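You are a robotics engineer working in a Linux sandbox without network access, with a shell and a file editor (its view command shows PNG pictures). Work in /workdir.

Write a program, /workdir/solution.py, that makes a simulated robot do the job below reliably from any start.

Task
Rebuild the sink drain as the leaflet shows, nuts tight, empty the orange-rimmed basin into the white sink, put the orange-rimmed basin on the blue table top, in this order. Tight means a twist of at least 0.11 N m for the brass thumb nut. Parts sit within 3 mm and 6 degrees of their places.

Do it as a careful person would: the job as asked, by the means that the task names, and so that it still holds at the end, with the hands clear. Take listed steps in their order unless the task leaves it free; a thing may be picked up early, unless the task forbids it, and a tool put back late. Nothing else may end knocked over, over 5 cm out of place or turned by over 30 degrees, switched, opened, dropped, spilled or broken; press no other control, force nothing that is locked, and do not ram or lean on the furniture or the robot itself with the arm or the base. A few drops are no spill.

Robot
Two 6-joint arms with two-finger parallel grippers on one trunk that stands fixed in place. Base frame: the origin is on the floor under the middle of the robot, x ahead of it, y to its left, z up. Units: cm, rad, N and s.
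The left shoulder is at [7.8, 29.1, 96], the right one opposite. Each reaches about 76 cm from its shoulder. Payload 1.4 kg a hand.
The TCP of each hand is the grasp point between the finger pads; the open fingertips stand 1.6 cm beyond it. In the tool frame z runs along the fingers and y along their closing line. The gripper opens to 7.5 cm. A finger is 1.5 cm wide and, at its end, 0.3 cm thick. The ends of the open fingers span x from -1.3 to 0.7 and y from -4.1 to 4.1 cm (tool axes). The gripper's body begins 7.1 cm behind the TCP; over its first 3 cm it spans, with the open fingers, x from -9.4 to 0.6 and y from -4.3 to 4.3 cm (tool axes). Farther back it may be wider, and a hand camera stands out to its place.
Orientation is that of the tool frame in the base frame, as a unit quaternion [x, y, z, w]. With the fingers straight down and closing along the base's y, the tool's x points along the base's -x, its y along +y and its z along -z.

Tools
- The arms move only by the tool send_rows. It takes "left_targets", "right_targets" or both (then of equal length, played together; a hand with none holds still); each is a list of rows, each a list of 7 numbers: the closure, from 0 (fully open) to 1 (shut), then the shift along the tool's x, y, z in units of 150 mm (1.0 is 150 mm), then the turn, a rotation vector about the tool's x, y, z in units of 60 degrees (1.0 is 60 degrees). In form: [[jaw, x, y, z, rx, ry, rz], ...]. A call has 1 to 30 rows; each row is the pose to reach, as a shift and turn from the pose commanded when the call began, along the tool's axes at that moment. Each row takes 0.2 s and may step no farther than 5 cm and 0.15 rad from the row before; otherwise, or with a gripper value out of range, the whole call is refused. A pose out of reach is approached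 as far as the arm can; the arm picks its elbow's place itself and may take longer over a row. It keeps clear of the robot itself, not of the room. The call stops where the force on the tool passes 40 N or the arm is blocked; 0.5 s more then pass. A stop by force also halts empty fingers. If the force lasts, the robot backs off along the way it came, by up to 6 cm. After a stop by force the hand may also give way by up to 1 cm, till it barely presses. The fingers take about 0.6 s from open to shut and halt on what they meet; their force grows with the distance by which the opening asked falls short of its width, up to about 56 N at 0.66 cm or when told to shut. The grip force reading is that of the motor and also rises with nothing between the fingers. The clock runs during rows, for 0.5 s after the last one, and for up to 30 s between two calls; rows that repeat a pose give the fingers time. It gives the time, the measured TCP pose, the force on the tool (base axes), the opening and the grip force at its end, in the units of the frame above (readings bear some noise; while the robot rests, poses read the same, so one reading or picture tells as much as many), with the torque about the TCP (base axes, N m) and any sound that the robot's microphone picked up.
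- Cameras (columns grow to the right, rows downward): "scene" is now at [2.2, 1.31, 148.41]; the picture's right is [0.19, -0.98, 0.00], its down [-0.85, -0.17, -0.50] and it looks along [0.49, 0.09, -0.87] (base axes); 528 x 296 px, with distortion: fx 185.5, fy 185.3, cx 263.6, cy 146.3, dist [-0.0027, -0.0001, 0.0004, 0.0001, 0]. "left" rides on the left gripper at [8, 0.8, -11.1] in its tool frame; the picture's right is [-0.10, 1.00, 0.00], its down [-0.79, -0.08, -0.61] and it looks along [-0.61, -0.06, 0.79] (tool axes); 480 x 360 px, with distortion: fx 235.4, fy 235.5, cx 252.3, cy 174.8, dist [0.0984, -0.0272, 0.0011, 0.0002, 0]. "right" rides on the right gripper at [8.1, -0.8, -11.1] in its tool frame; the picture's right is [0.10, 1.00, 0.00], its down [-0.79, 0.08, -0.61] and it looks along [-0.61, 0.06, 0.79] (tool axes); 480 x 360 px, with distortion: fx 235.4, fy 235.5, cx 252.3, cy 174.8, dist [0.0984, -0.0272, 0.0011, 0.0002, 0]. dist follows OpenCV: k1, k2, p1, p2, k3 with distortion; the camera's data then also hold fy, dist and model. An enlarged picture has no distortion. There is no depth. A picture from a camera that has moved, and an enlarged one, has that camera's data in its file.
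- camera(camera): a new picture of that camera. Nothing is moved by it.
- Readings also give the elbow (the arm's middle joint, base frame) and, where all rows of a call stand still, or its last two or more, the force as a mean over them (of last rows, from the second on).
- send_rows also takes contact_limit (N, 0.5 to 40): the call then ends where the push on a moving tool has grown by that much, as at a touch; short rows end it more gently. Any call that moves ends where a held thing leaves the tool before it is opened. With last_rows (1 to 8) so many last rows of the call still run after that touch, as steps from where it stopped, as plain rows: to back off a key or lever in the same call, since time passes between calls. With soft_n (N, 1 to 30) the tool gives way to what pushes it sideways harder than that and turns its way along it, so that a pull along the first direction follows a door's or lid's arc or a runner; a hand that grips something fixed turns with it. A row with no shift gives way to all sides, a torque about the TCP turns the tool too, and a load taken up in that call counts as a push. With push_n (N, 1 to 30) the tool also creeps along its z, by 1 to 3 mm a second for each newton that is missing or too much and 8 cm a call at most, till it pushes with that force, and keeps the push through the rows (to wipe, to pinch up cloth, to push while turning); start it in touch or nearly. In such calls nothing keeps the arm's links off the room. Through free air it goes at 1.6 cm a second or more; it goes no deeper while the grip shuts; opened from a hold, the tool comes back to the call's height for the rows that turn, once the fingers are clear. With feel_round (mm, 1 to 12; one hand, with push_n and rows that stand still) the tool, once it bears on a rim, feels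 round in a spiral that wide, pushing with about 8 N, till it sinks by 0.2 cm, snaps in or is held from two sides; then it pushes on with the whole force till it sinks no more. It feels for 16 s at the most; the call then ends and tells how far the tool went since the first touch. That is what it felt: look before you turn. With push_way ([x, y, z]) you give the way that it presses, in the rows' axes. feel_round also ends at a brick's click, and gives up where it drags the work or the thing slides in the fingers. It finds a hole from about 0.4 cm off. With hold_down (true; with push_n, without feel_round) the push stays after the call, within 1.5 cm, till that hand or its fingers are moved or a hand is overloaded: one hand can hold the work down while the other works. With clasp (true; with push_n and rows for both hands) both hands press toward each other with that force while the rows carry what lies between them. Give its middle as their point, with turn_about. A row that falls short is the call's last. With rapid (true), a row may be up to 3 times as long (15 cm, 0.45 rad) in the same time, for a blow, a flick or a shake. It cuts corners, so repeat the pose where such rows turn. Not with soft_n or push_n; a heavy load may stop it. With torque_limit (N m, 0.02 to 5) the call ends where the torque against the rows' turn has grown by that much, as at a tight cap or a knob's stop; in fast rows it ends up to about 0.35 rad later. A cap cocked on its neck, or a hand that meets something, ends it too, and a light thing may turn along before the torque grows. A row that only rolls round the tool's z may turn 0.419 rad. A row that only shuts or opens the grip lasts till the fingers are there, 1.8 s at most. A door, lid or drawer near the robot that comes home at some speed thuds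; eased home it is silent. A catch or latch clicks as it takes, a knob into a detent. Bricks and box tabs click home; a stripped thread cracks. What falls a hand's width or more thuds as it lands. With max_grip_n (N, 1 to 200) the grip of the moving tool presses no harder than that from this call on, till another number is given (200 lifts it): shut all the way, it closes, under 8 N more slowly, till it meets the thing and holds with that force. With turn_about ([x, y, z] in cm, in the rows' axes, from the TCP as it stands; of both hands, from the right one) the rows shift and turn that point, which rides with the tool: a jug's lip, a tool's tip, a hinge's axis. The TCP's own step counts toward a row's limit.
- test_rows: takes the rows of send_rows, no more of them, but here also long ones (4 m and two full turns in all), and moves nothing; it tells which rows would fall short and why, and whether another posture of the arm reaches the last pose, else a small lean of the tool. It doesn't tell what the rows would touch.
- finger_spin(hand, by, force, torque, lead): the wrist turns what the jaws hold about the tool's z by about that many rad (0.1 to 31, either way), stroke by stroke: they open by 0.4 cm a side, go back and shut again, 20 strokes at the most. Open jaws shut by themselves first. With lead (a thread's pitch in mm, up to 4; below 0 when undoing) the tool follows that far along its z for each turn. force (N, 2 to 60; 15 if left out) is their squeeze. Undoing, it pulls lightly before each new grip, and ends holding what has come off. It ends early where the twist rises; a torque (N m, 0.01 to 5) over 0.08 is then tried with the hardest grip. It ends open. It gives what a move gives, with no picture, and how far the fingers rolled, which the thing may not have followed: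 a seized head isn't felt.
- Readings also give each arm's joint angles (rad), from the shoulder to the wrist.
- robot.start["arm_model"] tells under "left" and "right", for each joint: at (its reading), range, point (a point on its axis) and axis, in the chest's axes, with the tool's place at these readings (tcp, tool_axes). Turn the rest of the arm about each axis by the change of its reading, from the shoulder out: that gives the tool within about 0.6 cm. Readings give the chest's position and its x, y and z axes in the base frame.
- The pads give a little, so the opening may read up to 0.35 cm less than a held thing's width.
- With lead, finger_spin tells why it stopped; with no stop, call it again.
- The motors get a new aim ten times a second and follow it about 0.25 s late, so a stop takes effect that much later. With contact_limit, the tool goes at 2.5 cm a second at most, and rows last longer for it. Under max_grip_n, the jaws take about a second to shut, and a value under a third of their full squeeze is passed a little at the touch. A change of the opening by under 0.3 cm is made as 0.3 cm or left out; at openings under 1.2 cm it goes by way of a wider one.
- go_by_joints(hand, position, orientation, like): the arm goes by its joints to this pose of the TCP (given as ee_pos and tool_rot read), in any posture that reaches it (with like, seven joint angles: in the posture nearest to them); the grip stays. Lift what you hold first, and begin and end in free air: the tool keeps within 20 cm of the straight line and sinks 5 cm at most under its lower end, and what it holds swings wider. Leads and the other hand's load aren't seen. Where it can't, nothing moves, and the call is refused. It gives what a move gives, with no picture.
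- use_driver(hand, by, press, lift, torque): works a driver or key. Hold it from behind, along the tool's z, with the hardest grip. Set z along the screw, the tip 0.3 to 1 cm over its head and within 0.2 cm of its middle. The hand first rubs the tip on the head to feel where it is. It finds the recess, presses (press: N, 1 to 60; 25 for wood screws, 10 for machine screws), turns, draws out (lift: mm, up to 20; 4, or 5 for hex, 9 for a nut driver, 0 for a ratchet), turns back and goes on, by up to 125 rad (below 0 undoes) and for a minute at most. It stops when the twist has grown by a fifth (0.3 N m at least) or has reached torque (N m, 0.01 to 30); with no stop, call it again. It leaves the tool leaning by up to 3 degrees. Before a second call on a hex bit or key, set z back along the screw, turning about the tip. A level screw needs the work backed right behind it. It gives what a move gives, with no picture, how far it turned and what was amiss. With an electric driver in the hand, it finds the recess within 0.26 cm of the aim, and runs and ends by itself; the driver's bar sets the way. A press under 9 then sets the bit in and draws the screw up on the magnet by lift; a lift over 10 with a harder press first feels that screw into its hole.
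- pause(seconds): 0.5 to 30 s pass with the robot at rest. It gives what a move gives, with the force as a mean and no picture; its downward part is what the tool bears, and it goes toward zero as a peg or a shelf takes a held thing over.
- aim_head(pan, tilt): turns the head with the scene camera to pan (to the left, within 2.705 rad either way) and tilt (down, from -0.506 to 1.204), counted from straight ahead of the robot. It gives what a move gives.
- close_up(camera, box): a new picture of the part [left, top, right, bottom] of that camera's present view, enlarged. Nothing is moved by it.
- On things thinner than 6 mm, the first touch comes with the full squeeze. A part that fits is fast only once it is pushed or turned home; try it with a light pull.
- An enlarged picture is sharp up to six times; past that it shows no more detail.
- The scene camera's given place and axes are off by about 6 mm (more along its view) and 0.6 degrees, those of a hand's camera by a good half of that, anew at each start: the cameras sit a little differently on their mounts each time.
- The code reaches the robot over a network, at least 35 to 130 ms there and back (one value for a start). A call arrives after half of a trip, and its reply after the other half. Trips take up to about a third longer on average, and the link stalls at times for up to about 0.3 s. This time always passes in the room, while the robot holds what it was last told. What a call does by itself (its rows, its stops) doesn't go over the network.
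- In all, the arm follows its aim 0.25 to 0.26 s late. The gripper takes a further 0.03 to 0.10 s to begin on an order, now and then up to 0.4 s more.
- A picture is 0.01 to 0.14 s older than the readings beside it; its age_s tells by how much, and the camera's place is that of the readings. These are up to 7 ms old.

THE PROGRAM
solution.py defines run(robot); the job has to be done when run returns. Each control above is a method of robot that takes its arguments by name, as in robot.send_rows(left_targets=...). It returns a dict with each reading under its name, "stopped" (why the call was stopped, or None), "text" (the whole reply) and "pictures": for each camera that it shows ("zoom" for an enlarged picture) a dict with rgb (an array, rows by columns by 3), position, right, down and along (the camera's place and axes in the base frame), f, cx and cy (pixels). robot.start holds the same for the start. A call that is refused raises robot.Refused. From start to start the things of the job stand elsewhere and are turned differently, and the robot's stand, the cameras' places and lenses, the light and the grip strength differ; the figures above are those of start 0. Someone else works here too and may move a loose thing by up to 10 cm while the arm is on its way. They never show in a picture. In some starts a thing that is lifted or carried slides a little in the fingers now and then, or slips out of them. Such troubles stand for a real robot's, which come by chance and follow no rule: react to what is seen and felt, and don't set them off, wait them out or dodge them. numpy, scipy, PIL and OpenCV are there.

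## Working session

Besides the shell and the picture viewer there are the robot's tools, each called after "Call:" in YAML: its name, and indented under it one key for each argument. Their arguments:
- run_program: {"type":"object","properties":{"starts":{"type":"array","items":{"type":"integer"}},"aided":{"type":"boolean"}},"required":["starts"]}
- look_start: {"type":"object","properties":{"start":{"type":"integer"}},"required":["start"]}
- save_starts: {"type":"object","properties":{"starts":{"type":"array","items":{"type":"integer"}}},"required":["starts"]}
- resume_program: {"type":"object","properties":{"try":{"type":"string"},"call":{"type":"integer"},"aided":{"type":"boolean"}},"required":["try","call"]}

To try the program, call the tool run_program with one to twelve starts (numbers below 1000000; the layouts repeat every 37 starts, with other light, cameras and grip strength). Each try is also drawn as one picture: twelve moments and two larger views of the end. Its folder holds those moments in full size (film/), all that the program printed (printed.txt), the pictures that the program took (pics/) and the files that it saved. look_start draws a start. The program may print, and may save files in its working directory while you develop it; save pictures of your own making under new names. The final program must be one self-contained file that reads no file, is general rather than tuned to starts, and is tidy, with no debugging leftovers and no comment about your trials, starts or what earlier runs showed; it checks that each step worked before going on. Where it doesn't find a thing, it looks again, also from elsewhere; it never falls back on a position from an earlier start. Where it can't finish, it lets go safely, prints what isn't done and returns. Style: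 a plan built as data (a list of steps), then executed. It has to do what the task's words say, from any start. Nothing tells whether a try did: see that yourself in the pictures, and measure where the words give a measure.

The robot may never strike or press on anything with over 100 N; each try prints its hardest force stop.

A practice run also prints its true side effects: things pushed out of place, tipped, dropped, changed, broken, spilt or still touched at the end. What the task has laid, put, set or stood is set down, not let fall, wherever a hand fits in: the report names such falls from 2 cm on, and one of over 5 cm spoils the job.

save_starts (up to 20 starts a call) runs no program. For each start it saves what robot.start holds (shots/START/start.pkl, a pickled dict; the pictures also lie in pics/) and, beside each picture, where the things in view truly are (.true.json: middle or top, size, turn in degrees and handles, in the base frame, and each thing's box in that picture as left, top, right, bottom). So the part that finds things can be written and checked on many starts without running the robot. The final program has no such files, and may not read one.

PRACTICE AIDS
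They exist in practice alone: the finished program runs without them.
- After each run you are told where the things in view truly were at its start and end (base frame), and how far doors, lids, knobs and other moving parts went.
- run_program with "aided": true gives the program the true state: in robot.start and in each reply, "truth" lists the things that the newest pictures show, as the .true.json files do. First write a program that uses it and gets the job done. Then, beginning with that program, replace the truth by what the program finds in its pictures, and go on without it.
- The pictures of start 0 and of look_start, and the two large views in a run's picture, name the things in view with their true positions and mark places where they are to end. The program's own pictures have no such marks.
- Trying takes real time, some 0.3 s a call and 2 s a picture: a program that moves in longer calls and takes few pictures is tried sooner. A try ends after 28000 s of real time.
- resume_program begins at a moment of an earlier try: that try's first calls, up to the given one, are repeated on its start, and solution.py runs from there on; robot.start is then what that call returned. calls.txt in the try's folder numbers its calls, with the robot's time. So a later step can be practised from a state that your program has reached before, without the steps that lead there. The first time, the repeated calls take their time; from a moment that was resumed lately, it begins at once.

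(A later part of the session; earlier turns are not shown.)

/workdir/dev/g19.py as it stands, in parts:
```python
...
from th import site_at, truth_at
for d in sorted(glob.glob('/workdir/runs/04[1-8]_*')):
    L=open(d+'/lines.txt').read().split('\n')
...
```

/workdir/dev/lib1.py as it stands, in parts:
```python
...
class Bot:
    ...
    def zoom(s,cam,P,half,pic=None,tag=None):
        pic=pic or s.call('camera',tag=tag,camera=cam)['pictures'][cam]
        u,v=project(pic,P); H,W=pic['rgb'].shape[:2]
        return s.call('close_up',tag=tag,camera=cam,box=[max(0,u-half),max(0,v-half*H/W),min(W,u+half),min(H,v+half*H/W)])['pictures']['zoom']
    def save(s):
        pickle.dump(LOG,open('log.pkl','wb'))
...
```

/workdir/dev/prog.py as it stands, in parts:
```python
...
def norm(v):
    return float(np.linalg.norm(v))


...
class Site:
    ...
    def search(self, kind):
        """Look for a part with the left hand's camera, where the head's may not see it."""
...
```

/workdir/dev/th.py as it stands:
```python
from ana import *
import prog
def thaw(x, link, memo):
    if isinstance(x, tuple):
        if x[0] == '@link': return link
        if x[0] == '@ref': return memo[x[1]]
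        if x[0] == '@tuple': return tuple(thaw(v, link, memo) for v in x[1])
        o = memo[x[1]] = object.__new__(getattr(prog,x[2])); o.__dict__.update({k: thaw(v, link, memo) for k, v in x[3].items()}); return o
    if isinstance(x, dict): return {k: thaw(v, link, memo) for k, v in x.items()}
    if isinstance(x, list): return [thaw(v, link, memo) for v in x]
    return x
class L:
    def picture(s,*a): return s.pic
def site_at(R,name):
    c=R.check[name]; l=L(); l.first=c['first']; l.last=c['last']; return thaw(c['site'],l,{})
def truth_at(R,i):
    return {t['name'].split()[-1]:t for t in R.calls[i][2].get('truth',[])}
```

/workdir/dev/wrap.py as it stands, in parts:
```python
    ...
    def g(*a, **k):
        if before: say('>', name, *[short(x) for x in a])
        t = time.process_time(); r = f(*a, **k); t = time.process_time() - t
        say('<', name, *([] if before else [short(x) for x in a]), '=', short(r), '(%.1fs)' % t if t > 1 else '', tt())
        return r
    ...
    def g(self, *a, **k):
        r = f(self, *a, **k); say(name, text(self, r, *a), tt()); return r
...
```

View /workdir/m.png

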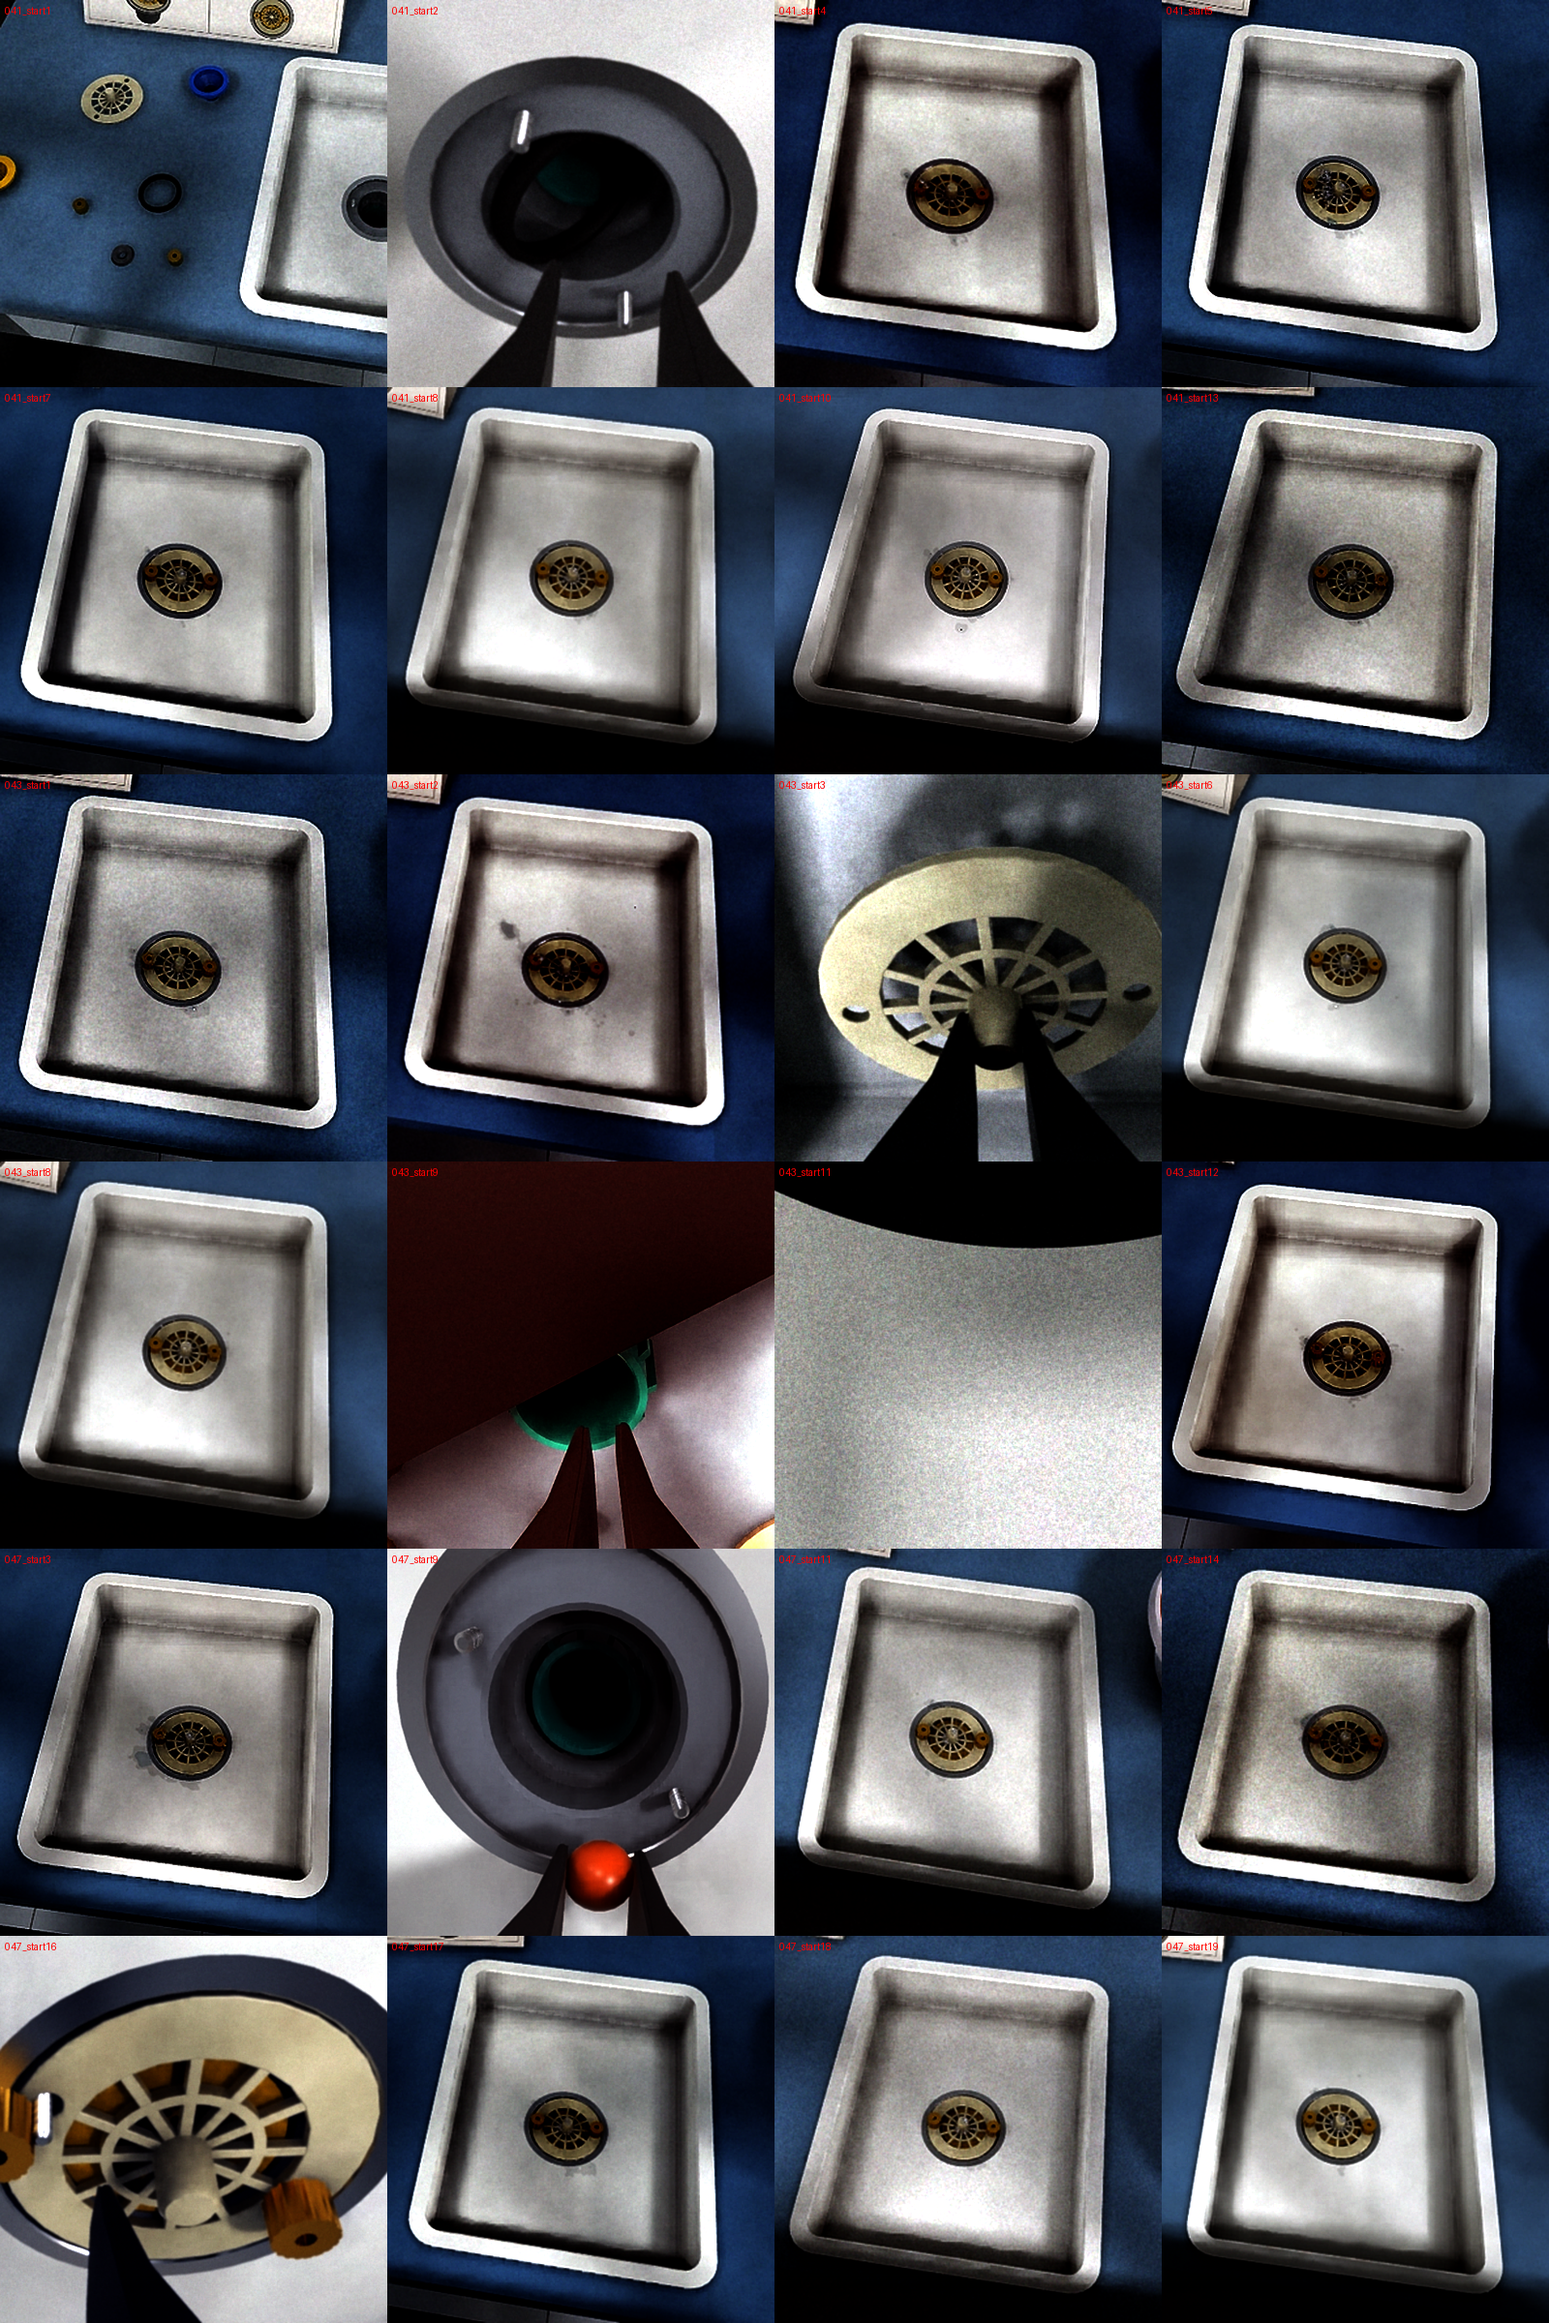

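```bash
cd /workdir/dev && sed -i "s/04\[1-8\]_/04[78]_/" g19.py && python3 g19.py; awk '/===== .*ring/{f=1} f' ../runs/041_start2/lines.txt | grep -v "fit#" | cut -c1-200 | sed -n 8,32p; python3 - <<'EOF'
from PIL import Image
import glob
a=Image.open(sorted(glob.glob('/workdir/runs/048_start46/pics/*zoom.png'))[-1]); w,h=a.size
b=Image.open('/workdir/runs/048_start46/film.png'); print(a.size,b.size)
a.crop((w//2-70,h//2-60,w//2+70,h//2+70)).resize((840,780),Image.LANCZOS).save('/workdir/m.png')
EOF
```

```text
/047_start11 w 3.7 dir -75 grip -150 t39 dir+0 along -3.3 lat +0.3 h 15.7 | t88 dir+0 along -0.7 lat +0.6 h 5.6
/047_start14 w 3.3 dir -45 grip -135 t41 dir+2 along -3.8 lat +0.2 h 13.5 | t89 dir-0 along -1.0 lat +0.5 h 4.4
/047_start17 w 3.5 dir -60 grip -150 t38 dir+1 along -3.3 lat -0.2 h 14.9 | t87 dir+1 along -0.6 lat +0.1 h 5.0
/047_start18 w 3.8 dir -53 grip -150 t39 dir+1 along -2.8 lat -0.2 h 14.5 | t88 dir+0 along -0.4 lat +0.1 h 4.5
/047_start19 w 3.6 dir -68 grip -150 t38 dir+0 along -3.1 lat +0.1 h 15.9 | t87 dir-0 along -0.3 lat +0.4 h 5.0
s/047_start3 w 3.4 dir -53 grip -150 t39 dir+1 along -3.2 lat +0.2 h 14.2 | t88 dir+0 along -0.7 lat +0.2 h 4.9
/048_start41 w 9.9 dir -53 grip -150 t51 dir-8 along -3.3 lat +2.2 h 17.4 | t105 dir-5 along -7.9 lat +1.2 h 5.3
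/048_start42 w 0.0 dir -60 grip -150 t46 dir-2 along +4.8 lat -7.4 h 5.5 | t90 dir-1 along -4.0 lat -7.0 h 1.2
/048_start46 w 3.5 dir -75 grip -150 t39 dir+1 along -2.6 lat +0.0 h 14.9 | t87 dir+0 along -0.4 lat +0.2 h 5.2
/048_start52 w 3.8 dir -75 grip -142 t38 dir+0 along -2.5 lat +0.1 h 15.6 | t89 dir-0 along -0.7 lat +0.2 h 5.4
/048_start53 w 4.0 dir -45 grip -150 t41 dir+0 along -2.7 lat +0.6 h 14.2 | t89 dir-0 along -0.6 lat +0.6 h 4.4
[230 387s p44] creep r tip [35.   15.41 76.54] miss [-0.04 -0.07 -0.23] F [0. 1. 0.] gap 2.50  ring[36.3 16.5 74.4] y88.0 t0
[231 387s p45] < sight_part R ring P[35.01 15.14 74.68] t0.02 0.30 = P[35.06 15.04 74.71] t0.02  ring[36.3 16.5 74.4] y88.0 t0
[232 388s p45] creep r tip [35.24 15.16 75.99] miss [-0.1  -0.   -0.15] F [0. 1. 1.] gap 2.50  ring[36.3 16.5 74.4] y88.0 t0
[233 389s p45] creep r tip [35.19 15.16 75.26] miss [-0.06 -0.   -0.16] F [0. 0. 0.] gap 2.50  ring[36.3 16.5 74.4] y88.0 t0
[234 390s p45] set_gap r 4.30 -> 3.96 0N ring[36.3 16.5 74.4] y88.0 t1
[236 391s p46] sight_held True p46 moved [-0.09 -0.02 -0.03] held [35.01 14.8  75.4 ] ax[-0.3 -0.3] yaw -0.1 ring[36.1 16.2 75. ] y88.0 t1
[236 391s p46] < take = R (1.2s) ring[36.1 16.2 75. ] y88.0 t1
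[236 391s p46] > lower_in  R [0. 0. 0.] 0.88 -2.75
[237 395s p46] TROUBLE the ring slipped out of the fingers ring[51.3 -4.4 69.9] y82.0 t2
[237 395s p46] > let_go  L 96.40
[237 395s p46] < let_go = None  ring[51.3 -4.4 69.9] y82.0 t2
[237 395s p46] > let_go  R 72.93
[238 396s p46] set_gap r 2.50 -> 2.48 0N ring[52.3 -5.3 65.2] y21.0 t140
[239 397s p46] < let_go = None  ring[52.3 -5.3 65.2] y21.0 t140
[241 404s p47] survey grate[54.6 41.6] sieve[43.3 21.4] funnel[61.3 18.9] nut[32.7 40.4] nut[41.8 37.9] ring[52.3 -5.3 65.2] y21.0 t140
[245 416s p48] < sight_drain  R p48 [50.75 -6.59 67.  ] = [50.69 -6.56 67.05]  ring[52.3 -5.3 65.2] y21.0 t140
[245 416s p48] < sight_in_drain  R ring [0. 0. 0.] = P[ 0.57 -0.45  1.01] t0.71  ring[52.3 -5.3 65.2] y21.0 t140
[248 420s p49] < sight_drain  R p49 [50.75 -6.59 67.  ] = [50.75 -6.67 66.99]  ring[52.3 -5.3 65.2] y21.0 t140
[248 420s p49] < sight_in_drain  R ring [0. 0. 0.] = P[ 0.44 -0.66  1.27] t0.70  ring[52.3 -5.3 65.2] y21.0 t140
[248 420s p49] > take  ring 5 [50.75 -6.59 67.  ]
[248 420s p49] < best_hand  ring P[51.18 -7.24 65.42] t0.00 [50.75 -6.59 67.  ] = (R (0.05 0.47 0.35))  ring[52.3 -5.3 65.2] y21.0 t140
[250 424s p50] < sight_part R ring P[51.18 -7.24 65.42] t0.00 1.00 = None  ring[52.3 -5.3 65.2] y21.0 t140
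[250 424s p50] TROUBLE the ring is not where it was seen ring[52.3 -5.3 65.2] y21.0 t140
[250 424s p50] > let_go  L 96.40
[250 424s p50] < let_go = None  ring[52.3 -5.3 65.2] y21.0 t140
(528, 296) (1280, 1000)
```

View /workdir/m.png

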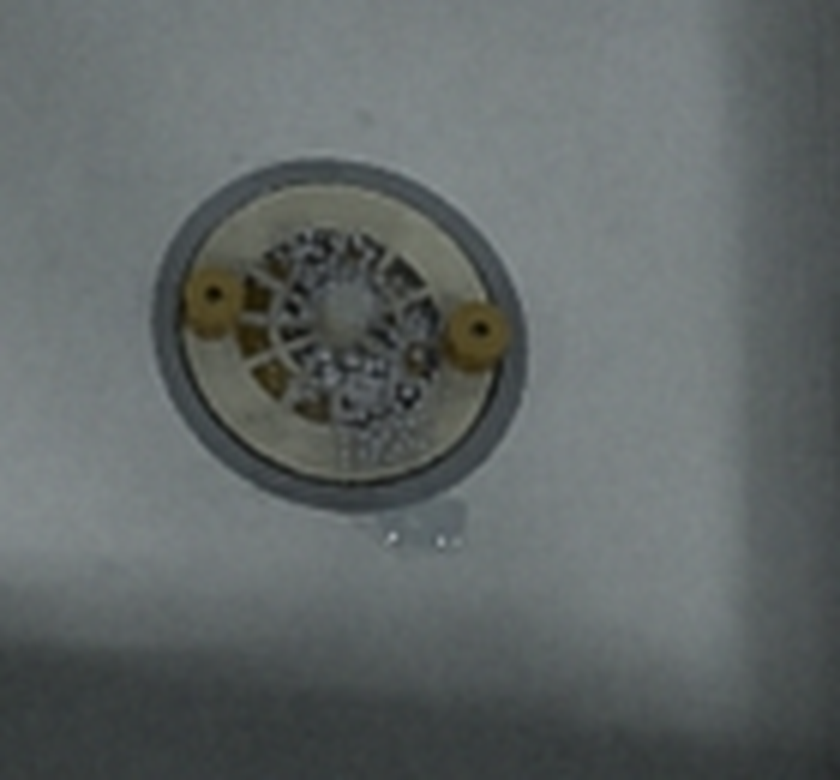

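```bash
cd /workdir/runs && for f in 039*/lines.txt 04*/lines.txt; do grep -v "fit#" $f | grep -B2 -A0 "TROUBLE.*slipped" | grep -v "^--" | cut -c1-170 | sed "s|^|${f%/*} |" | awk 'NR<=6'; done | grep -v "> lower_in" | head -60; grep -h "sight_basin_held" 04*/lines.txt | awk '{print $6}' | sort -n | uniq -c | head -20 | tr '\n' ';'; echo; grep -H "sight_held True" 04[3-8]*/lines.txt | python3 -c "
import sys,re,numpy as np
for l in sys.stdin:
    m=re.search(r'moved \[(.*?)\]',l); v=np.array(m[1].split(),float)
    if np.linalg.norm(v)>0.3: print(l[:190].rstrip())
"
```

```text
039_start1 [163 249s p42] < take = L  funnel[62.9 16.8 75.8] y-50.0 t2
039_start1 [164 252s p42] TROUBLE the funnel slipped out of the fingers funnel[62.9 17.3 75.7] y-53.0 t0
041_start2 [236 391s p46] < take = R (1.2s) ring[36.1 16.2 75. ] y88.0 t1
041_start2 [237 395s p46] TROUBLE the ring slipped out of the fingers ring[51.3 -4.4 69.9] y82.0 t2
041_start8 [142 234s p40] < take = R  ring[26.5 23.3 74.5] y95.0 t2
041_start8 [143 239s p40] TROUBLE the ring slipped out of the fingers ring[33.9  9.  67.2] y-67.0 t180
047_start16 [243 395s p53] < take = L  sieve[42.9 38.6 76.2] y-1.0 t2
047_start16 [245 403s p53] TROUBLE the sieve slipped out of the fingers sieve[59.8 17.5 74.7] y-24.0 t0
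048_start44 [170 269s p39] creep l tip [46.26 -4.12 67.91] miss [0.08 0.03 0.04] F [ 2. -1. -1.] gap 3.98 held [46.26 -4.09 67.36] ax[-0.2  0. ] ring[46.7 -5.  67.5] y-171.0 t0
048_start44 [171 270s p39] creep l tip [46.26 -4.19 67.4 ] miss [0.08 0.1  0.05] F [-4.  2.  1.] gap 4.27 held [46.26 -4.16 66.85] ax[-0.3  0.2] ring[47.1 -4.9 64.9] y-178.0 t15
048_start44 [171 270s p39] TROUBLE the ring slipped out of the fingers ring[47.1 -4.9 64.9] y-178.0 t15
      6 0.00;      1 0.41;      2 0.42;      3 0.44;      1 0.45;      1 0.46;      8 0.47;      9 0.48;      2 0.49;     11 0.50;      3 0.51;     13 0.52;      3 0.53;      8 0.54;      8 0.55;      8 0.56;      8 0.57;      5 0.58;      9 0.59;      5 0.60;
043_start3/lines.txt:[462 642s p74] sight_held True p74 moved [0.44 0.02 0.06] held [40.89 30.59 75.43] ax[ 1.4 -0.5] yaw 0.0 sieve[41.1 29.6 76.1] y-75.0 t1
043_start8/lines.txt:[354 510s p56] sight_held True p56 moved [-0.26  0.13 -0.25] held [25.98 24.29 75.9 ] ax[ 3.5 -2.9] yaw 0.3 ring[26.8 23.6 75.5] y93.0 t4
043_start8/lines.txt:[415 593s p70] sight_held True p70 moved [ 0.27  0.04 -0.13] held [22.3  43.09 76.12] ax[ 4.3 -3.4] yaw 0.1 sieve[23.5 42.  76.6] y9.0 t4
047_start16/lines.txt:[56 109s p21] sight_held True p21 moved [-0.09  0.03  0.45] held [45.34 26.85 74.8 ] ax[-3.6 -0.2] yaw -0.1 cup[45.3 27.9 77.1] y54.0 t6
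047_start17/lines.txt:[160 258s p38] sight_held True p38 moved [-0.11  0.15 -0.32] held [28.7  18.71 76.2 ] ax[-4. -4.] yaw -0.2 ring[30.  19.1 76.3] y134.0 t5
047_start17/lines.txt:[224 350s p52] sight_held True p52 moved [0.37 0.   0.16] held [56.58 16.2  74.77] ax[ 1.5 -0.4] yaw -0.1 sieve[57.9 16.6 75.4] y15.0 t2
047_start9/lines.txt:[100 172s p30] sight_held True p30 moved [ 0.35 -0.   -0.05] held [ 37.01 -10.62  69.25] ax[-0.1 -0.2] yaw 9.9 ball[ 37.  -10.6  70.2] y131.0 t20
048_start47/lines.txt:[154 232s p37] sight_held True p37 moved [-0.05  0.1  -0.3 ] held [35.1  29.33 76.17] ax[-4.9 -4.1] yaw -0.2 ring[35.5 29.4 76.2] y67.0 t5
048_start53/lines.txt:[56 110s p21] sight_held True p21 moved [-0.17  0.13  0.32] held [43.99 29.14 75.46] ax[-2.1 -2.2] yaw -0.2 cup[45.3 27.9 77.6] y48.0 t4
```

```bash
cd /workdir/runs && python3 - <<'EOF'
import glob,re,numpy as np
for kind in ('ring','sieve','cup','funnel'):
  rows=[]
  for f in sorted(glob.glob('04[1-8]*/lines.txt')):
    L=[l for l in open(f) if 'fit#' not in l]
    for k,l in enumerate(L):
        if '< take' in l and kind+'[' in l:
            c=[x for x in L[k-6:k] if 'creep' in x]
            if not c: continue
            m=re.search(r'tip \[(.*?)\] miss \[(.*?)\] F \[(.*?)\]',c[-1]); g=[x for x in L[k-4:k] if 'set_gap' in x][-1]
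            n=next((x for x in L[k:k+12] if 'creep' in x and 'held' in x),None); sp=[x for x in L[k-12:k] if 'sight_part' in x]
            if n:
                q=re.search(r'tip \[(.*?)\].*held \[(.*?)\]',n); e=float(q[1].split()[2])-float(q[2].split()[2])
            else: e=np.nan
            rows.append('%s e%.2f mz%s g%s%s'%(f[1:3]+'.'+f.split('start')[1].split('/')[0],e,m[2].split()[2],g.split('->')[1].split()[0],' SLIP' if any('slipped' in x for x in L[k:k+22]) else ''))
  print(kind,' | '.join(rows))
EOF
cd ../dev; sed -n 110,330p src/a_base.py | grep -n "def grip_pose" -A14;  grep -n "def finger_points" -B12 -A22 src/a_base.py
```

```text
ring 41.10 e0.39 mz-0.11 g3.86 | 41.13 e0.46 mz-0. g3.84 | 41.2 enan mz-0.16 g3.96 SLIP | 41.4 e0.53 mz-0.02 g3.84 | 41.5 e0.52 mz-0.03 g3.91 | 41.7 e0.57 mz-0.05 g3.97 | 41.8 enan mz-0.2 g3.84 SLIP | 41.8 e0.28 mz-0.13 g3.76 | 43.1 e0.47 mz-0.09 g3.96 | 43.12 e0.32 mz-0.04 g3.82 | 43.2 e0.35 mz-0.06 g3.90 | 43.3 e0.29 mz-0.07 g3.89 | 43.6 e0.35 mz-0.05 g3.82 | 43.8 e0.18 mz-0.08 g3.64 | 47.11 e0.48 mz-0.19 g3.95 | 47.14 e0.21 mz-0.06 g3.74 | 47.16 e0.52 mz-0.04 g3.84 | 47.17 e0.07 mz-0.03 g3.67 | 47.18 e0.36 mz-0.06 g3.89 | 47.19 e0.42 mz-0.09 g3.91 | 47.3 e0.30 mz-0.02 g3.92 | 48.41 e0.62 mz-0.05 g3.89 | 48.42 e0.46 mz-0.05 g3.92 | 48.44 e0.50 mz-0.11 g3.96 SLIP | 48.46 e0.25 mz-0.02 g3.78 | 48.47 e0.12 mz-0.05 g3.74 | 48.50 e0.32 mz-0.04 g3.83 | 48.52 e0.46 mz-0.05 g3.86 | 48.53 e0.55 mz-0.07 g3.76
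sieve 41.10 e0.82 mz-0.02 g2.40 | 41.13 e0.79 mz0.03 g2.42 | 41.4 e0.72 mz-0.15 g2.40 | 41.5 e0.86 mz-0.02 g2.40 | 41.7 e0.81 mz0.06 g2.39 | 41.8 e0.81 mz-0. g2.52 | 43.1 e0.75 mz0.03 g2.38 | 43.12 e0.84 mz-0.12 g2.46 | 43.2 e0.86 mz0.01 g2.31 | 43.3 e1.02 mz-0.06 g2.58 | 43.6 e0.80 mz0. g2.45 | 43.8 e0.73 mz-0.07 g2.44 | 47.11 e0.81 mz-0.08 g2.43 | 47.14 e0.83 mz0.01 g2.46 | 47.16 enan mz-0.09 g2.39 SLIP | 47.16 e0.90 mz-0.06 g2.45 | 47.17 e0.97 mz0.06 g2.54 | 47.18 e0.79 mz-0.05 g2.44 | 47.19 e0.81 mz-0.02 g2.45 | 47.3 e0.84 mz-0.02 g2.44 | 48.41 e0.78 mz-0.05 g2.30 | 48.42 e0.84 mz-0.06 g2.38 | 48.46 e0.77 mz-0.22 g2.39 | 48.50 e0.77 mz0.06 g2.44 | 48.52 e0.88 mz0.07 g2.46 | 48.53 e0.94 mz0.02 g2.40
cup 41.1 e3.06 mz-0.03 g1.91 | 41.10 e3.01 mz-0.07 g1.89 | 41.13 e3.01 mz0.06 g1.89 | 41.2 e3.14 mz-0.09 g2.05 | 41.4 e3.17 mz0.08 g1.96 | 41.5 e2.89 mz-0.04 g1.87 | 41.7 e3.10 mz0. g2.02 | 41.8 e3.05 mz0.08 g1.88 | 43.1 e3.17 mz-0.13 g2.05 | 43.11 e3.01 mz0.02 g2.00 | 43.12 e3.09 mz-0.03 g1.96 | 43.2 e2.92 mz0.07 g1.95 | 43.3 e3.13 mz-0.01 g2.07 | 43.6 e2.94 mz-0.03 g1.86 | 43.8 e3.06 mz0.07 g1.96 | 47.11 e3.18 mz-0.01 g2.07 | 47.14 e3.28 mz-0.14 g2.07 | 47.16 e3.34 mz-0.04 g1.92 | 47.17 e3.04 mz-0.06 g1.91 | 47.18 e3.05 mz0.03 g1.93 | 47.19 e2.93 mz0.05 g1.87 | 47.3 e3.16 mz-0.04 g2.04 | 47.9 e2.99 mz-0.01 g1.80 | 48.41 e3.08 mz-0.06 g1.85 | 48.42 e3.18 mz-0.19 g2.13 | 48.44 e3.02 mz0.09 g1.80 | 48.46 e2.94 mz-0.06 g1.79 | 48.47 e3.05 mz0.02 g1.85 | 48.50 e2.96 mz0.06 g1.86 | 48.52 e3.10 mz-0.03 g1.99 | 48.53 e3.05 mz0.12 g1.82 | 48.53 e3.04 mz0. g1.94
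funnel 41.10 e2.96 mz0.05 g5.56 | 41.13 e3.07 mz0.01 g5.67 | 41.4 e3.30 mz-0.08 g5.68 | 41.5 e3.21 mz-0.04 g5.69 | 41.7 e3.18 mz-0.13 g5.61 | 43.1 e3.23 mz-0.11 g5.68 | 43.12 e3.08 mz-0.03 g5.59 | 43.2 e3.35 mz-0.14 g5.53 | 43.3 e3.07 mz-0.01 g5.68 | 43.6 e3.09 mz-0.06 g5.68 | 43.8 e3.22 mz-0.13 g5.68 | 47.11 e3.12 mz-0.06 g5.64 | 47.14 e3.12 mz-0.06 g5.54 | 47.16 e3.10 mz-0.09 g5.67 | 47.17 e3.02 mz0. g5.62 | 47.18 e2.96 mz-0. g5.69 | 47.19 e2.99 mz0.06 g5.64 | 47.3 e3.14 mz-0.1 g5.68 | 48.41 e3.21 mz-0.09 g5.64 | 48.42 e2.98 mz0.07 g5.69 | 48.46 e3.06 mz-0.02 g5.55 | 48.47 e3.02 mz-0.02 g5.53 | 48.50 e2.99 mz0.04 g5.68 | 48.52 e3.22 mz-0.14 g5.54 | 48.53 e3.15 mz0.03 g5.68
298-        reach = -start / np.where(np.abs(slope) < 1e-9, 1e-9, slope)
299-        enter = np.where(slope < 0, reach, -np.inf).max(1)
300-        leave = np.where(slope >= 0, reach, np.inf).min(1)
301-        hidden |= (enter < leave) & (enter < 1) & (leave > 0)
302-    return hidden
303-
304-
305-def drum_solid(pose, radius, height):
306-    return ConvexHull(pose(drum(0.0, radius, height))).equations
307-
308-
309-@lru_cache(None)
310:def finger_points(gap):
311-    """Points along the fingers' edges, in the tool frame."""
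312-    points = []
313-    for which in (-1, 1):
314-        corners = finger_corners(gap, which).reshape(-1, 4, 3)
315-        points += [a + share * (b - a) for a, b in zip(corners, corners[1:]) for share in (0, 0.2, 0.4, 0.6, 0.8)]
316-    return np.vstack(points)
317-
318-
319-BODY_POINTS = np.array([[x, y, z] for x in (-9.6, -4.4, 0.9) for y in (-6.5, -3, 0, 3, 6.5) for z in (-6.7, -9.5)]
320-                       + [[8 + x, y, z - 11.1] for x, z in ((1.5, 0), (-1.5, 0), (0, 1.4)) for y in (-2.1, 0, 2.1)])
321-HAND_POINTS = np.vstack([finger_points(4.0)[::3], BODY_POINTS])
322-CHEST = np.array([16.2, 43.1, 85.7])    # front, side and top of the beam that carries the arms
323-
324-
325-def body_clearance(pose):
326-    """How far the hand keeps from the robot's chest and shoulders."""
327-    points = pose(HAND_POINTS)
328-    shoulder = arm_root(np.sign(pose.p[1]))
329-    return float(min((np.abs(points) - CHEST).max(1).min(),
330-                     np.maximum(level_distance(points, shoulder) - 5.5, points[:, 2] - 101.0).min()))
331-
332-
```

```bash
cd /workdir/dev && cp -r src src_old7 && sed -n 1,64p src/d_site.py && sed -n 83,215p src/d_site.py && cat src/g_plan.py && grep -n "def grip_pose" -A10 src/a_base.py
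```

```text
# ------------------------------------------------------------------ the robot at the sink

class Site:
    """The robot, and what it has learnt about where things are."""

    def __init__(self, robot):
        self.link = Link(robot)
        self.hands = {name: Hand(self.link, name) for name in SIDE}
        self.drain = self.white = self.leaflet = self.overview = None
        self.loose = []                 # (kind, foot) of the parts that stand about
        self.fitted = []                # kinds of the parts that are in the drain
        self.basin_way = []             # the poses that the basin has passed since it was gripped
        self.water = USUAL_WATER        # the weight of what it holds, in N

    def other(self, hand):
        return self.hands["right" if hand.name == "left" else "left"]

    # ---- keeping clear

    def in_sink(self, points):
        """How far points lie inside the sink's walls."""
        return (SINK_INNER - np.abs(np.asarray(points)[..., :2] - self.drain[:2])).min(-1)

    def before_leaflet(self, points):
        foot = np.full(len(points), self.drain[0] + SINK_OUTER[0] + 1.0)
        if self.leaflet is not None:
            line = np.polyval(self.leaflet, points[:, 1])
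            foot = np.where(points[:, 1] > self.drain[1] + SINK_OUTER[1], line, np.maximum(line, foot))
        foot = np.where(points[:, 1] > self.drain[1], foot + 0.3 * (points[:, 2] - TABLE_Z), self.drain[0] + TABLE_BACK)
        return foot - points[:, 0]

    def off_furniture(self, points):
        """How far points keep from the sink's walls and rim, and from the leaflet."""
        inside = self.in_sink(points)
        walls = np.max([inside, SINK_INNER[0] - SINK_OUTER[0] - inside, points[:, 2] - RIM_Z], 0)
        return float(np.minimum(walls, self.before_leaflet(points)).min())

    def off_tap(self, points):
        off = points - self.drain - TAP
        off = np.c_[np.minimum(off[:, 0], 0), off[:, 1], off[:, 2] - np.clip(off[:, 2], 0, 6)]
        return float(np.linalg.norm(off, axis=1).min())

    def off_ground(self, points):
        return float((points[:, 2] - np.where(self.in_sink(points) > 0, FLOOR_Z, TABLE_Z)).min())

    def off_parts(self, points, but=None):
        """How far points keep from the loose parts, but for the one at a given place."""
        return min((float(np.maximum(level_distance(points, foot) - PARTS[kind].radius,
                                     points[:, 2] - foot[2] - PARTS[kind].height).min())
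                    for kind, foot in self.loose if but is None or level_distance(foot, but) > 1.0), default=9.0)

    def clearance(self, pose, gap, but=None):
        """How far the hand keeps from all that is known, the ground under its fingers aside."""
        body = pose(BODY_POINTS)
        points = np.vstack([pose(finger_points(gap)), body])
        return min(self.off_furniture(points), self.off_ground(body), self.off_parts(points, but))

    def wrist_clearance(self, hand, pose):
        """How far the wrist and the gripper's body keep from the tap and the leaflet, at a pose that the arm can take."""
        points = wrist_points(hand.side, hand.joints_for(pose)) + hand.errors[6:9]
        return min(self.off_tap(points) - 8.0, self.off_tap(pose(BODY_POINTS)) - 6.0, self.before_leaflet(points).min() - 3.5)

    # ---- getting about

    def raised(self, hand, pose, height):
        """The pose with the fingers' ends at a height at least, drawn in where the arm's reach or the tap asks for it."""
        pose = pose.shifted(UP * max(0.0, height - pose(TIP)[2]))
        inward = -rot_z(hand.bearing(pose.p))[:, 0]
        ways = [(d, 0.0) for d in np.arange(0, 16, 0.25)] + [(d, a) for a in (0.1, 0.2, 0.3, 0.45) for d in (0, 3, 6)]
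        choices = (pose.turned(turn(np.cross(UP, inward) * lean), pose(TIP)).shifted(d * inward) for d, lean in ways)
        return next((choice for choice in choices
                     if joint_room(hand.joints_for(choice)) > 0 and self.wrist_clearance(hand, choice) > 0), pose)

    def upright_way(self, hand, pose, heights):
        count = int(abs(heights[1] - heights[0]) / 2) + 2
        return [self.raised(hand, pose, z) for z in np.linspace(*heights, count)[1:]]

    def rise(self, hand, height, speed=8.0):
        if height > hand.goal(TIP)[2] + 0.05:
            hand.follow(self.upright_way(hand, hand.goal, (hand.goal(TIP)[2], height)), speed)

    def way_over(self, hand, pose):
        """Poses that lead to a pose over all that stands in between, no higher than they need."""
        shape, margin = HAND_POINTS, 5.0
        if hand.load is not None:
            part = PARTS[hand.load]
            shape, margin = np.vstack([shape, hand.held(drum(0.0, part.radius, part.height))]), 3.0
        poses = [hand.goal] + hand.way_to(pose)
        if len(poses) < 6 and level_distance(pose(TIP), hand.goal(TIP)) < 3:
            return poses[1:]
        needs = [p(TIP)[2] + (self.roof(p(shape), margin) - p(shape)[:, 2]).max() for p in poses]
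        heights = [max(needs[max(0, k - 1):k + 2] + [p(TIP)[2]]) for k, p in enumerate(poses)]
        return (self.upright_way(hand, poses[0], (poses[0](TIP)[2], heights[0]))
                + [self.raised(hand, p, z) for p, z in zip(poses[1:], heights[1:])]
                + self.upright_way(hand, pose, (heights[-1], pose(TIP)[2])))

    def travel(self, hand, pose, speed=14.0, alone=True):
        if alone:
            self.park(self.other(hand))
        hand.lag = np.zeros(3)
        for _ in range(3):
            arrived = hand.follow(self.way_over(hand, pose), speed)
            if hand.load is not None and not hand.holds():
                raise Trouble("the %s slipped out of the fingers" % hand.load)
            if arrived:
                return
            speed = 9.0
        raise Trouble("the %s arm did not get where it should" % hand.name)

    def park(self, hand):
        """Swing an arm aside, out of the head's view and the other arm's way."""
        heading = 1.15 * hand.side
        pose = Pose(arm_root(hand.side) + 24 * rot_z(heading)[:, 0] + 2 * UP, hand_axes(heading, 0.0))
        if norm(hand.goal.p - pose.p) < 3:
            return
        if self.drain is None:
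            hand.follow(hand.way_to(pose), 20.0)
        else:
            self.travel(hand, pose, 20.0, alone=False)

    def view_pose(self, hand, point, heading, elevation, distance, above=0.25):
        """The hand's pose from which its camera sees a point, an angle above the picture's middle."""
        sight = rot_z(heading) @ [np.cos(elevation), 0, -np.sin(elevation)]
        R = hand_axes(heading, np.pi / 2 - elevation + above - np.arccos(hand.mount.axis[2]))
        return Pose(point - distance * sight - R @ hand.mount.p, R)

    def go_to_see(self, hand, point, turned, elevation, distance):
        """Point the hand's camera at a point, as nearly in the given way as the arm can.  True if it can."""
        choices = (self.view_pose(hand, point, hand.bearing(point) + turned * share, elevation - lower, distance + farther)
                   for share in (1, 0.75, 0.5, 0.25, 0) for lower in (0, 0.1, 0.2, -0.2, -0.4) for farther in (0, 3, 6))
        return self.go_to_first(hand, choices)

    def go_to_first(self, hand, poses):
        """Bring the hand to rest at the first of the poses that it can freely take.  True if there is one."""
        pose = next((p for p in poses if hand.room(p) > 0.08 and self.clearance(p, FULL_GAP) > 2.0
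                     and self.wrist_clearance(hand, p) > 0.5), None)
        if pose is not None:
            self.travel(hand, pose)
            hand.move(pose, rest=2)
        return pose is not None

    def go_above(self, point):
        """Bring a hand's camera as steeply over a point as the arms allow.  Gives that hand."""
        for elevations in ((1.4, 1.3), (1.25, 1.2, 1.15, 1.1)):
            for hand in sorted(self.hands.values(), key=lambda hand: norm(hand.goal.p - point)):
                if self.go_to_first(hand, (self.view_pose(hand, point, hand.bearing(point) + turned, elevation, 23.0, 0.42)
                                           for elevation in elevations for turned in (0, 0.5, -0.5, 1, -1, 1.4, -1.4))):
                    return hand
        raise Trouble("no hand can look down into the drain")

    # ---- looking about

    def enlarged(self, points):
        """A picture of the head's camera, enlarged round some points."""
        if self.overview is None:
            self.overview = View(self.link.picture("scene"))
        return View(self.link.picture("scene", self.overview.box_round(points)), self.white)

    def head_view(self, xs, ys, zs):
        """An enlarged picture of a box, with both arms out of the way."""
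        for hand in self.hands.values():
            self.park(hand)
        return self.enlarged([[x, y, z] for x in xs for y in ys for z in zs])

    def parts_in(self, view):
        """The loose parts that a picture shows on the table and on the sink's floor, as (kind, foot)."""
        found = []
        table = grid(self.drain[:2] - (TABLE_FRONT + 1, SINK_OUTER[1] + 6), self.drain[:2] + (30, TABLE_SIDE), TABLE_Z, 0.25)
        floor = grid(self.drain[:2] - SINK_INNER - 4, self.drain[:2] + SINK_INNER + 4, FLOOR_Z, 0.25)
        through = floor + (view.camera.p - floor) * (RIM_Z - FLOOR_Z) / (view.camera.p[2] - FLOOR_Z)
        zones = [(table, (self.in_sink(table) < 0.3) & (self.before_leaflet(table.reshape(-1, 3)) > 0).reshape(table.shape[:2])),
                 (floor, (self.in_sink(floor) > 0) & (self.in_sink(through) > 0) & (level_distance(floor, self.drain) > 7.0))]
        for kind in ("grate", "sieve", "funnel", "cup", "ring", "ball", "nut"):
            scores = [patch_scores(view, kind, places) * allowed for places, allowed in zones]
            for _ in range((2 if kind == "nut" else 1) - self.fitted.count(kind)):
                for other, foot in found:
                    for (places, _), score in zip(zones, scores):
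                        score[level_distance(places, foot) < PARTS[other].radius + 0.9] = 0
                foot, score = max((best_patch(places, score) for (places, _), score in zip(zones, scores)),
                                  key=lambda patch: patch[1])
                if score > 0.5:
                    found.append((kind, foot))
        return found

    def survey(self):
        """See where the loose parts are now."""
        view = self.head_view(self.drain[0] + np.array([-25, 27]), self.drain[1] + np.array([-18, 65]), [TABLE_Z])
        if self.leaflet is None:
            self.leaflet = find_leaflet(view, self.drain)
        self.loose = self.parts_in(view)

    def misses(self, kind):
        """Whether a part of this kind is neither fitted nor known to stand about."""
        return [other for other, _ in self.loose].count(kind) + self.fitted.count(kind) < (2 if kind == "nut" else 1)



# ------------------------------------------------------------------ the plan

def clear_hands(site):
    for hand in site.hands.values():
        site.park(hand)


PLAN = [
    ("find the drain", find_drain, ()),
    ("calibrate the right arm", calibrate, ("right",)),
    ("calibrate the left arm", calibrate, ("left",)),
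    ("put in the trap cup", put_in, ("cup",)),
    ("put in the float ball and centre it", put_in, ("ball", MIDDLE, centre_ball)),
    ("put in the seal ring", put_in, ("ring",)),
    ("put in the dip funnel", put_in, ("funnel",)),
    ("put in the hair sieve", put_in, ("sieve",)),
    ("put on the grate", put_in, ("grate",)),
    ("put on the first nut and tighten it", put_in, ("nut", STUDS[0], tighten)),
    ("put on the second nut and tighten it", put_in, ("nut", STUDS[1], tighten)),
    ("empty the basin into the sink", empty_basin, ()),
    ("put the basin on the table top", put_basin_down, ()),
    ("take the hands away", clear_hands, ()),
]


def give_up(site):
    """Set down whatever is held, and take the hands away."""
    for hand in site.hands.values():
        try:
            if hand.name == "right":
                set_basin_down(site)
            if hand.holds():
                set_aside(site, hand)
            hand.load = None
            site.park(hand)
        except Trouble as trouble:
            print("The %s hand is not clear: %s." % (hand.name, trouble))


def run(robot):
    site = Site(robot)
    for done, (_, step, arguments) in enumerate(PLAN):
        try:
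            step(site, *arguments)
        except Trouble as trouble:
            give_up(site)
            print("Stopped, as %s.  Not done: %s." % (trouble, "; ".join(name for name, *_ in PLAN[done:])))
            return
348:def grip_pose(kind, heading, lean):
349-    """The tool's pose on an upright part, from that part's foot."""
350-    part = PARTS[kind]
351-    ends = max(part.ends + 2.4 * max(0.0, part.touch - 0.5) * max(0.0, -lean), 0.12 + 0.7 * abs(np.sin(lean)))
352-    ahead = -finger_middle(lean, max(0.1, part.touch + part.ends - ends))
353-    return Pose(ahead * rot_z(heading)[:, 0] + ends * UP, hand_axes(heading, lean)) @ Pose(-TIP - (part.back, 0, 0))
```

```bash
cd /workdir/runs && for r in 036 037 038; do d=$(ls -d ${r}_* | head -1); echo "== $r: $(ls -d ${r}_* | sed 's/.*start//' | sort -n | tr '\n' ' ')"; awk '/^def run\(robot\)/{n++} n>=2' $d/solution.py | tail -n +22 | cut -c1-260 | tail -14; done; cd ../dev; cat > pud2.py <<'EOF'
import sys, glob, numpy as np, cv2
from PIL import Image, ImageDraw
ds=[d for a in sys.argv[1:] for d in sorted(glob.glob('/workdir/runs/%s*'%a), key=lambda d:int(d.split('start')[1]))]
S=260; n=6
W=Image.new('RGB',(S*n,S*((len(ds)+n-1)//n)))
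for k,d in enumerate(ds):
    a=cv2.imread(sorted(glob.glob(d+'/pics/*zoom.png'))[-1],0).astype(float); h,w=a.shape
    a=cv2.GaussianBlur(a,(0,0),0.8); r=a/np.maximum(cv2.medianBlur(a.astype(np.uint8),41),10)
    m=72; c=np.clip((r[h//2-m:h//2+m,w//2-m:w//2+m]-0.82)/0.26,0,1)
    c=Image.fromarray((255*c).astype(np.uint8)).resize((S,S),Image.LANCZOS).convert('RGB'); ImageDraw.Draw(c).text((5,5),d.split('/')[-1],fill='red'); W.paste(c,(k%n*S,k//n*S))
W.save('/workdir/m.png')
EOF
python3 pud2.py 037 038
```

```text
== 036: 11 48 85 122 159 196 233 270 
        carry_to(site, site.basin.shifted(UP * 2.5), 3.0); weigh(site, hand)
        carry_to(site, site.basin.shifted(UP * 5), 3.0); weigh(site, hand); sight_basin_held(site, hand)
        if f == 232.0 or abs(f - 232) < .5:
            for h in (7, 9, 11, 5): carry_to(site, site.basin.shifted(UP * h), 3.0); hand.look()
        carry_to(site, tilted(site, pour, 0.0)); sight_basin_held(site, hand)
        carry(site, [tilted(site, pour, t) for t in np.linspace(0, BRINK, 13)[1:]]); sight_basin_held(site, hand); L = [truelip(site)]
        carry(site, [tilted(site, pour, t) for t in np.r_[np.arange(BRINK + step, FULL_TILT, step), FULL_TILT]]); hand.look(); site.enlarged(drum(site.drain, 20.0, 10.0)); L.append(truelip(site))
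        site.link.call('pause', seconds=3.0); site.enlarged(drum(site.drain, 20.0, 10.0)); w = site.water; site.water = 0.0
        carry(site, [tilted(site, pour, t) for t in np.linspace(FULL_TILT, 0, 22)[1:]])
        put_basin_down(site)
        say(BEHIND, step, np.degrees(pour[:2]), pour[2], w, site.rim_gap, *L, loud=True)
    except Exception:
        say(traceback.format_exc()[-900:], loud=True)
    finally: dump()
== 037: 11 48 85 122 159 196 233 270 
        pour = grip_basin(site); checkpoint('gripped', site)
        carry(site, [site.basin] * 5, np.linspace(0.2, 1.0, 5))
        carry_to(site, site.basin.shifted(UP * 2.5), 3.0); weigh(site, hand)
        carry_to(site, site.basin.shifted(UP * 5), 3.0); weigh(site, hand); sight_basin_held(site, hand)
        carry_to(site, tilted(site, pour, 0.0)); sight_basin_held(site, hand)
        carry(site, [tilted(site, pour, t) for t in np.linspace(0, BRINK, 13)[1:]]); sight_basin_held(site, hand); L = [truelip(site)]
        carry(site, [tilted(site, pour, t) for t in profile(step, site.water)]); hand.look(); site.enlarged(drum(site.drain, 20.0, 10.0)); L.append(truelip(site))
        site.link.call('pause', seconds=3.0); site.enlarged(drum(site.drain, 20.0, 10.0)); w = site.water; site.water = 0.0
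        carry(site, [tilted(site, pour, t) for t in np.linspace(FULL_TILT, 0, 22)[1:]])
        put_basin_down(site)
        say(BEHIND, step, np.degrees(pour[:2]), pour[2], w, site.rim_gap, *L, loud=True)
    except Exception:
        say(traceback.format_exc()[-900:], loud=True)
    finally: dump()
== 038: 11 48 85 122 159 196 233 270 
        else:
            ts = np.r_[np.arange(0.8, o.get('fast', 1.33), o['rate'] * .2), np.arange(o.get('fast', 1.33), FULL_TILT, .04), FULL_TILT]
            carry(site, [T(t) for t in ts])
        L.append(truelip(site)); site.link.call('pause', seconds=3.0); w = site.water; site.water = 0.0
        say(o, np.degrees(pour[:2]), pour[2], w, *L, loud=True)
        if 'stop' in o: return
        carry(site, [T(t) for t in np.linspace(FULL_TILT, 0, 22)[1:]])
        put_basin_down(site)
        site.enlarged(drum(site.drain, 25.0, 10.0))
        for _ in range(o.get('wait', 0)): site.link.call('pause', seconds=30.0)
        site.enlarged(drum(site.drain, 25.0, 10.0))
    except Exception:
        say(traceback.format_exc()[-900:], loud=True)
    finally: dump()
```

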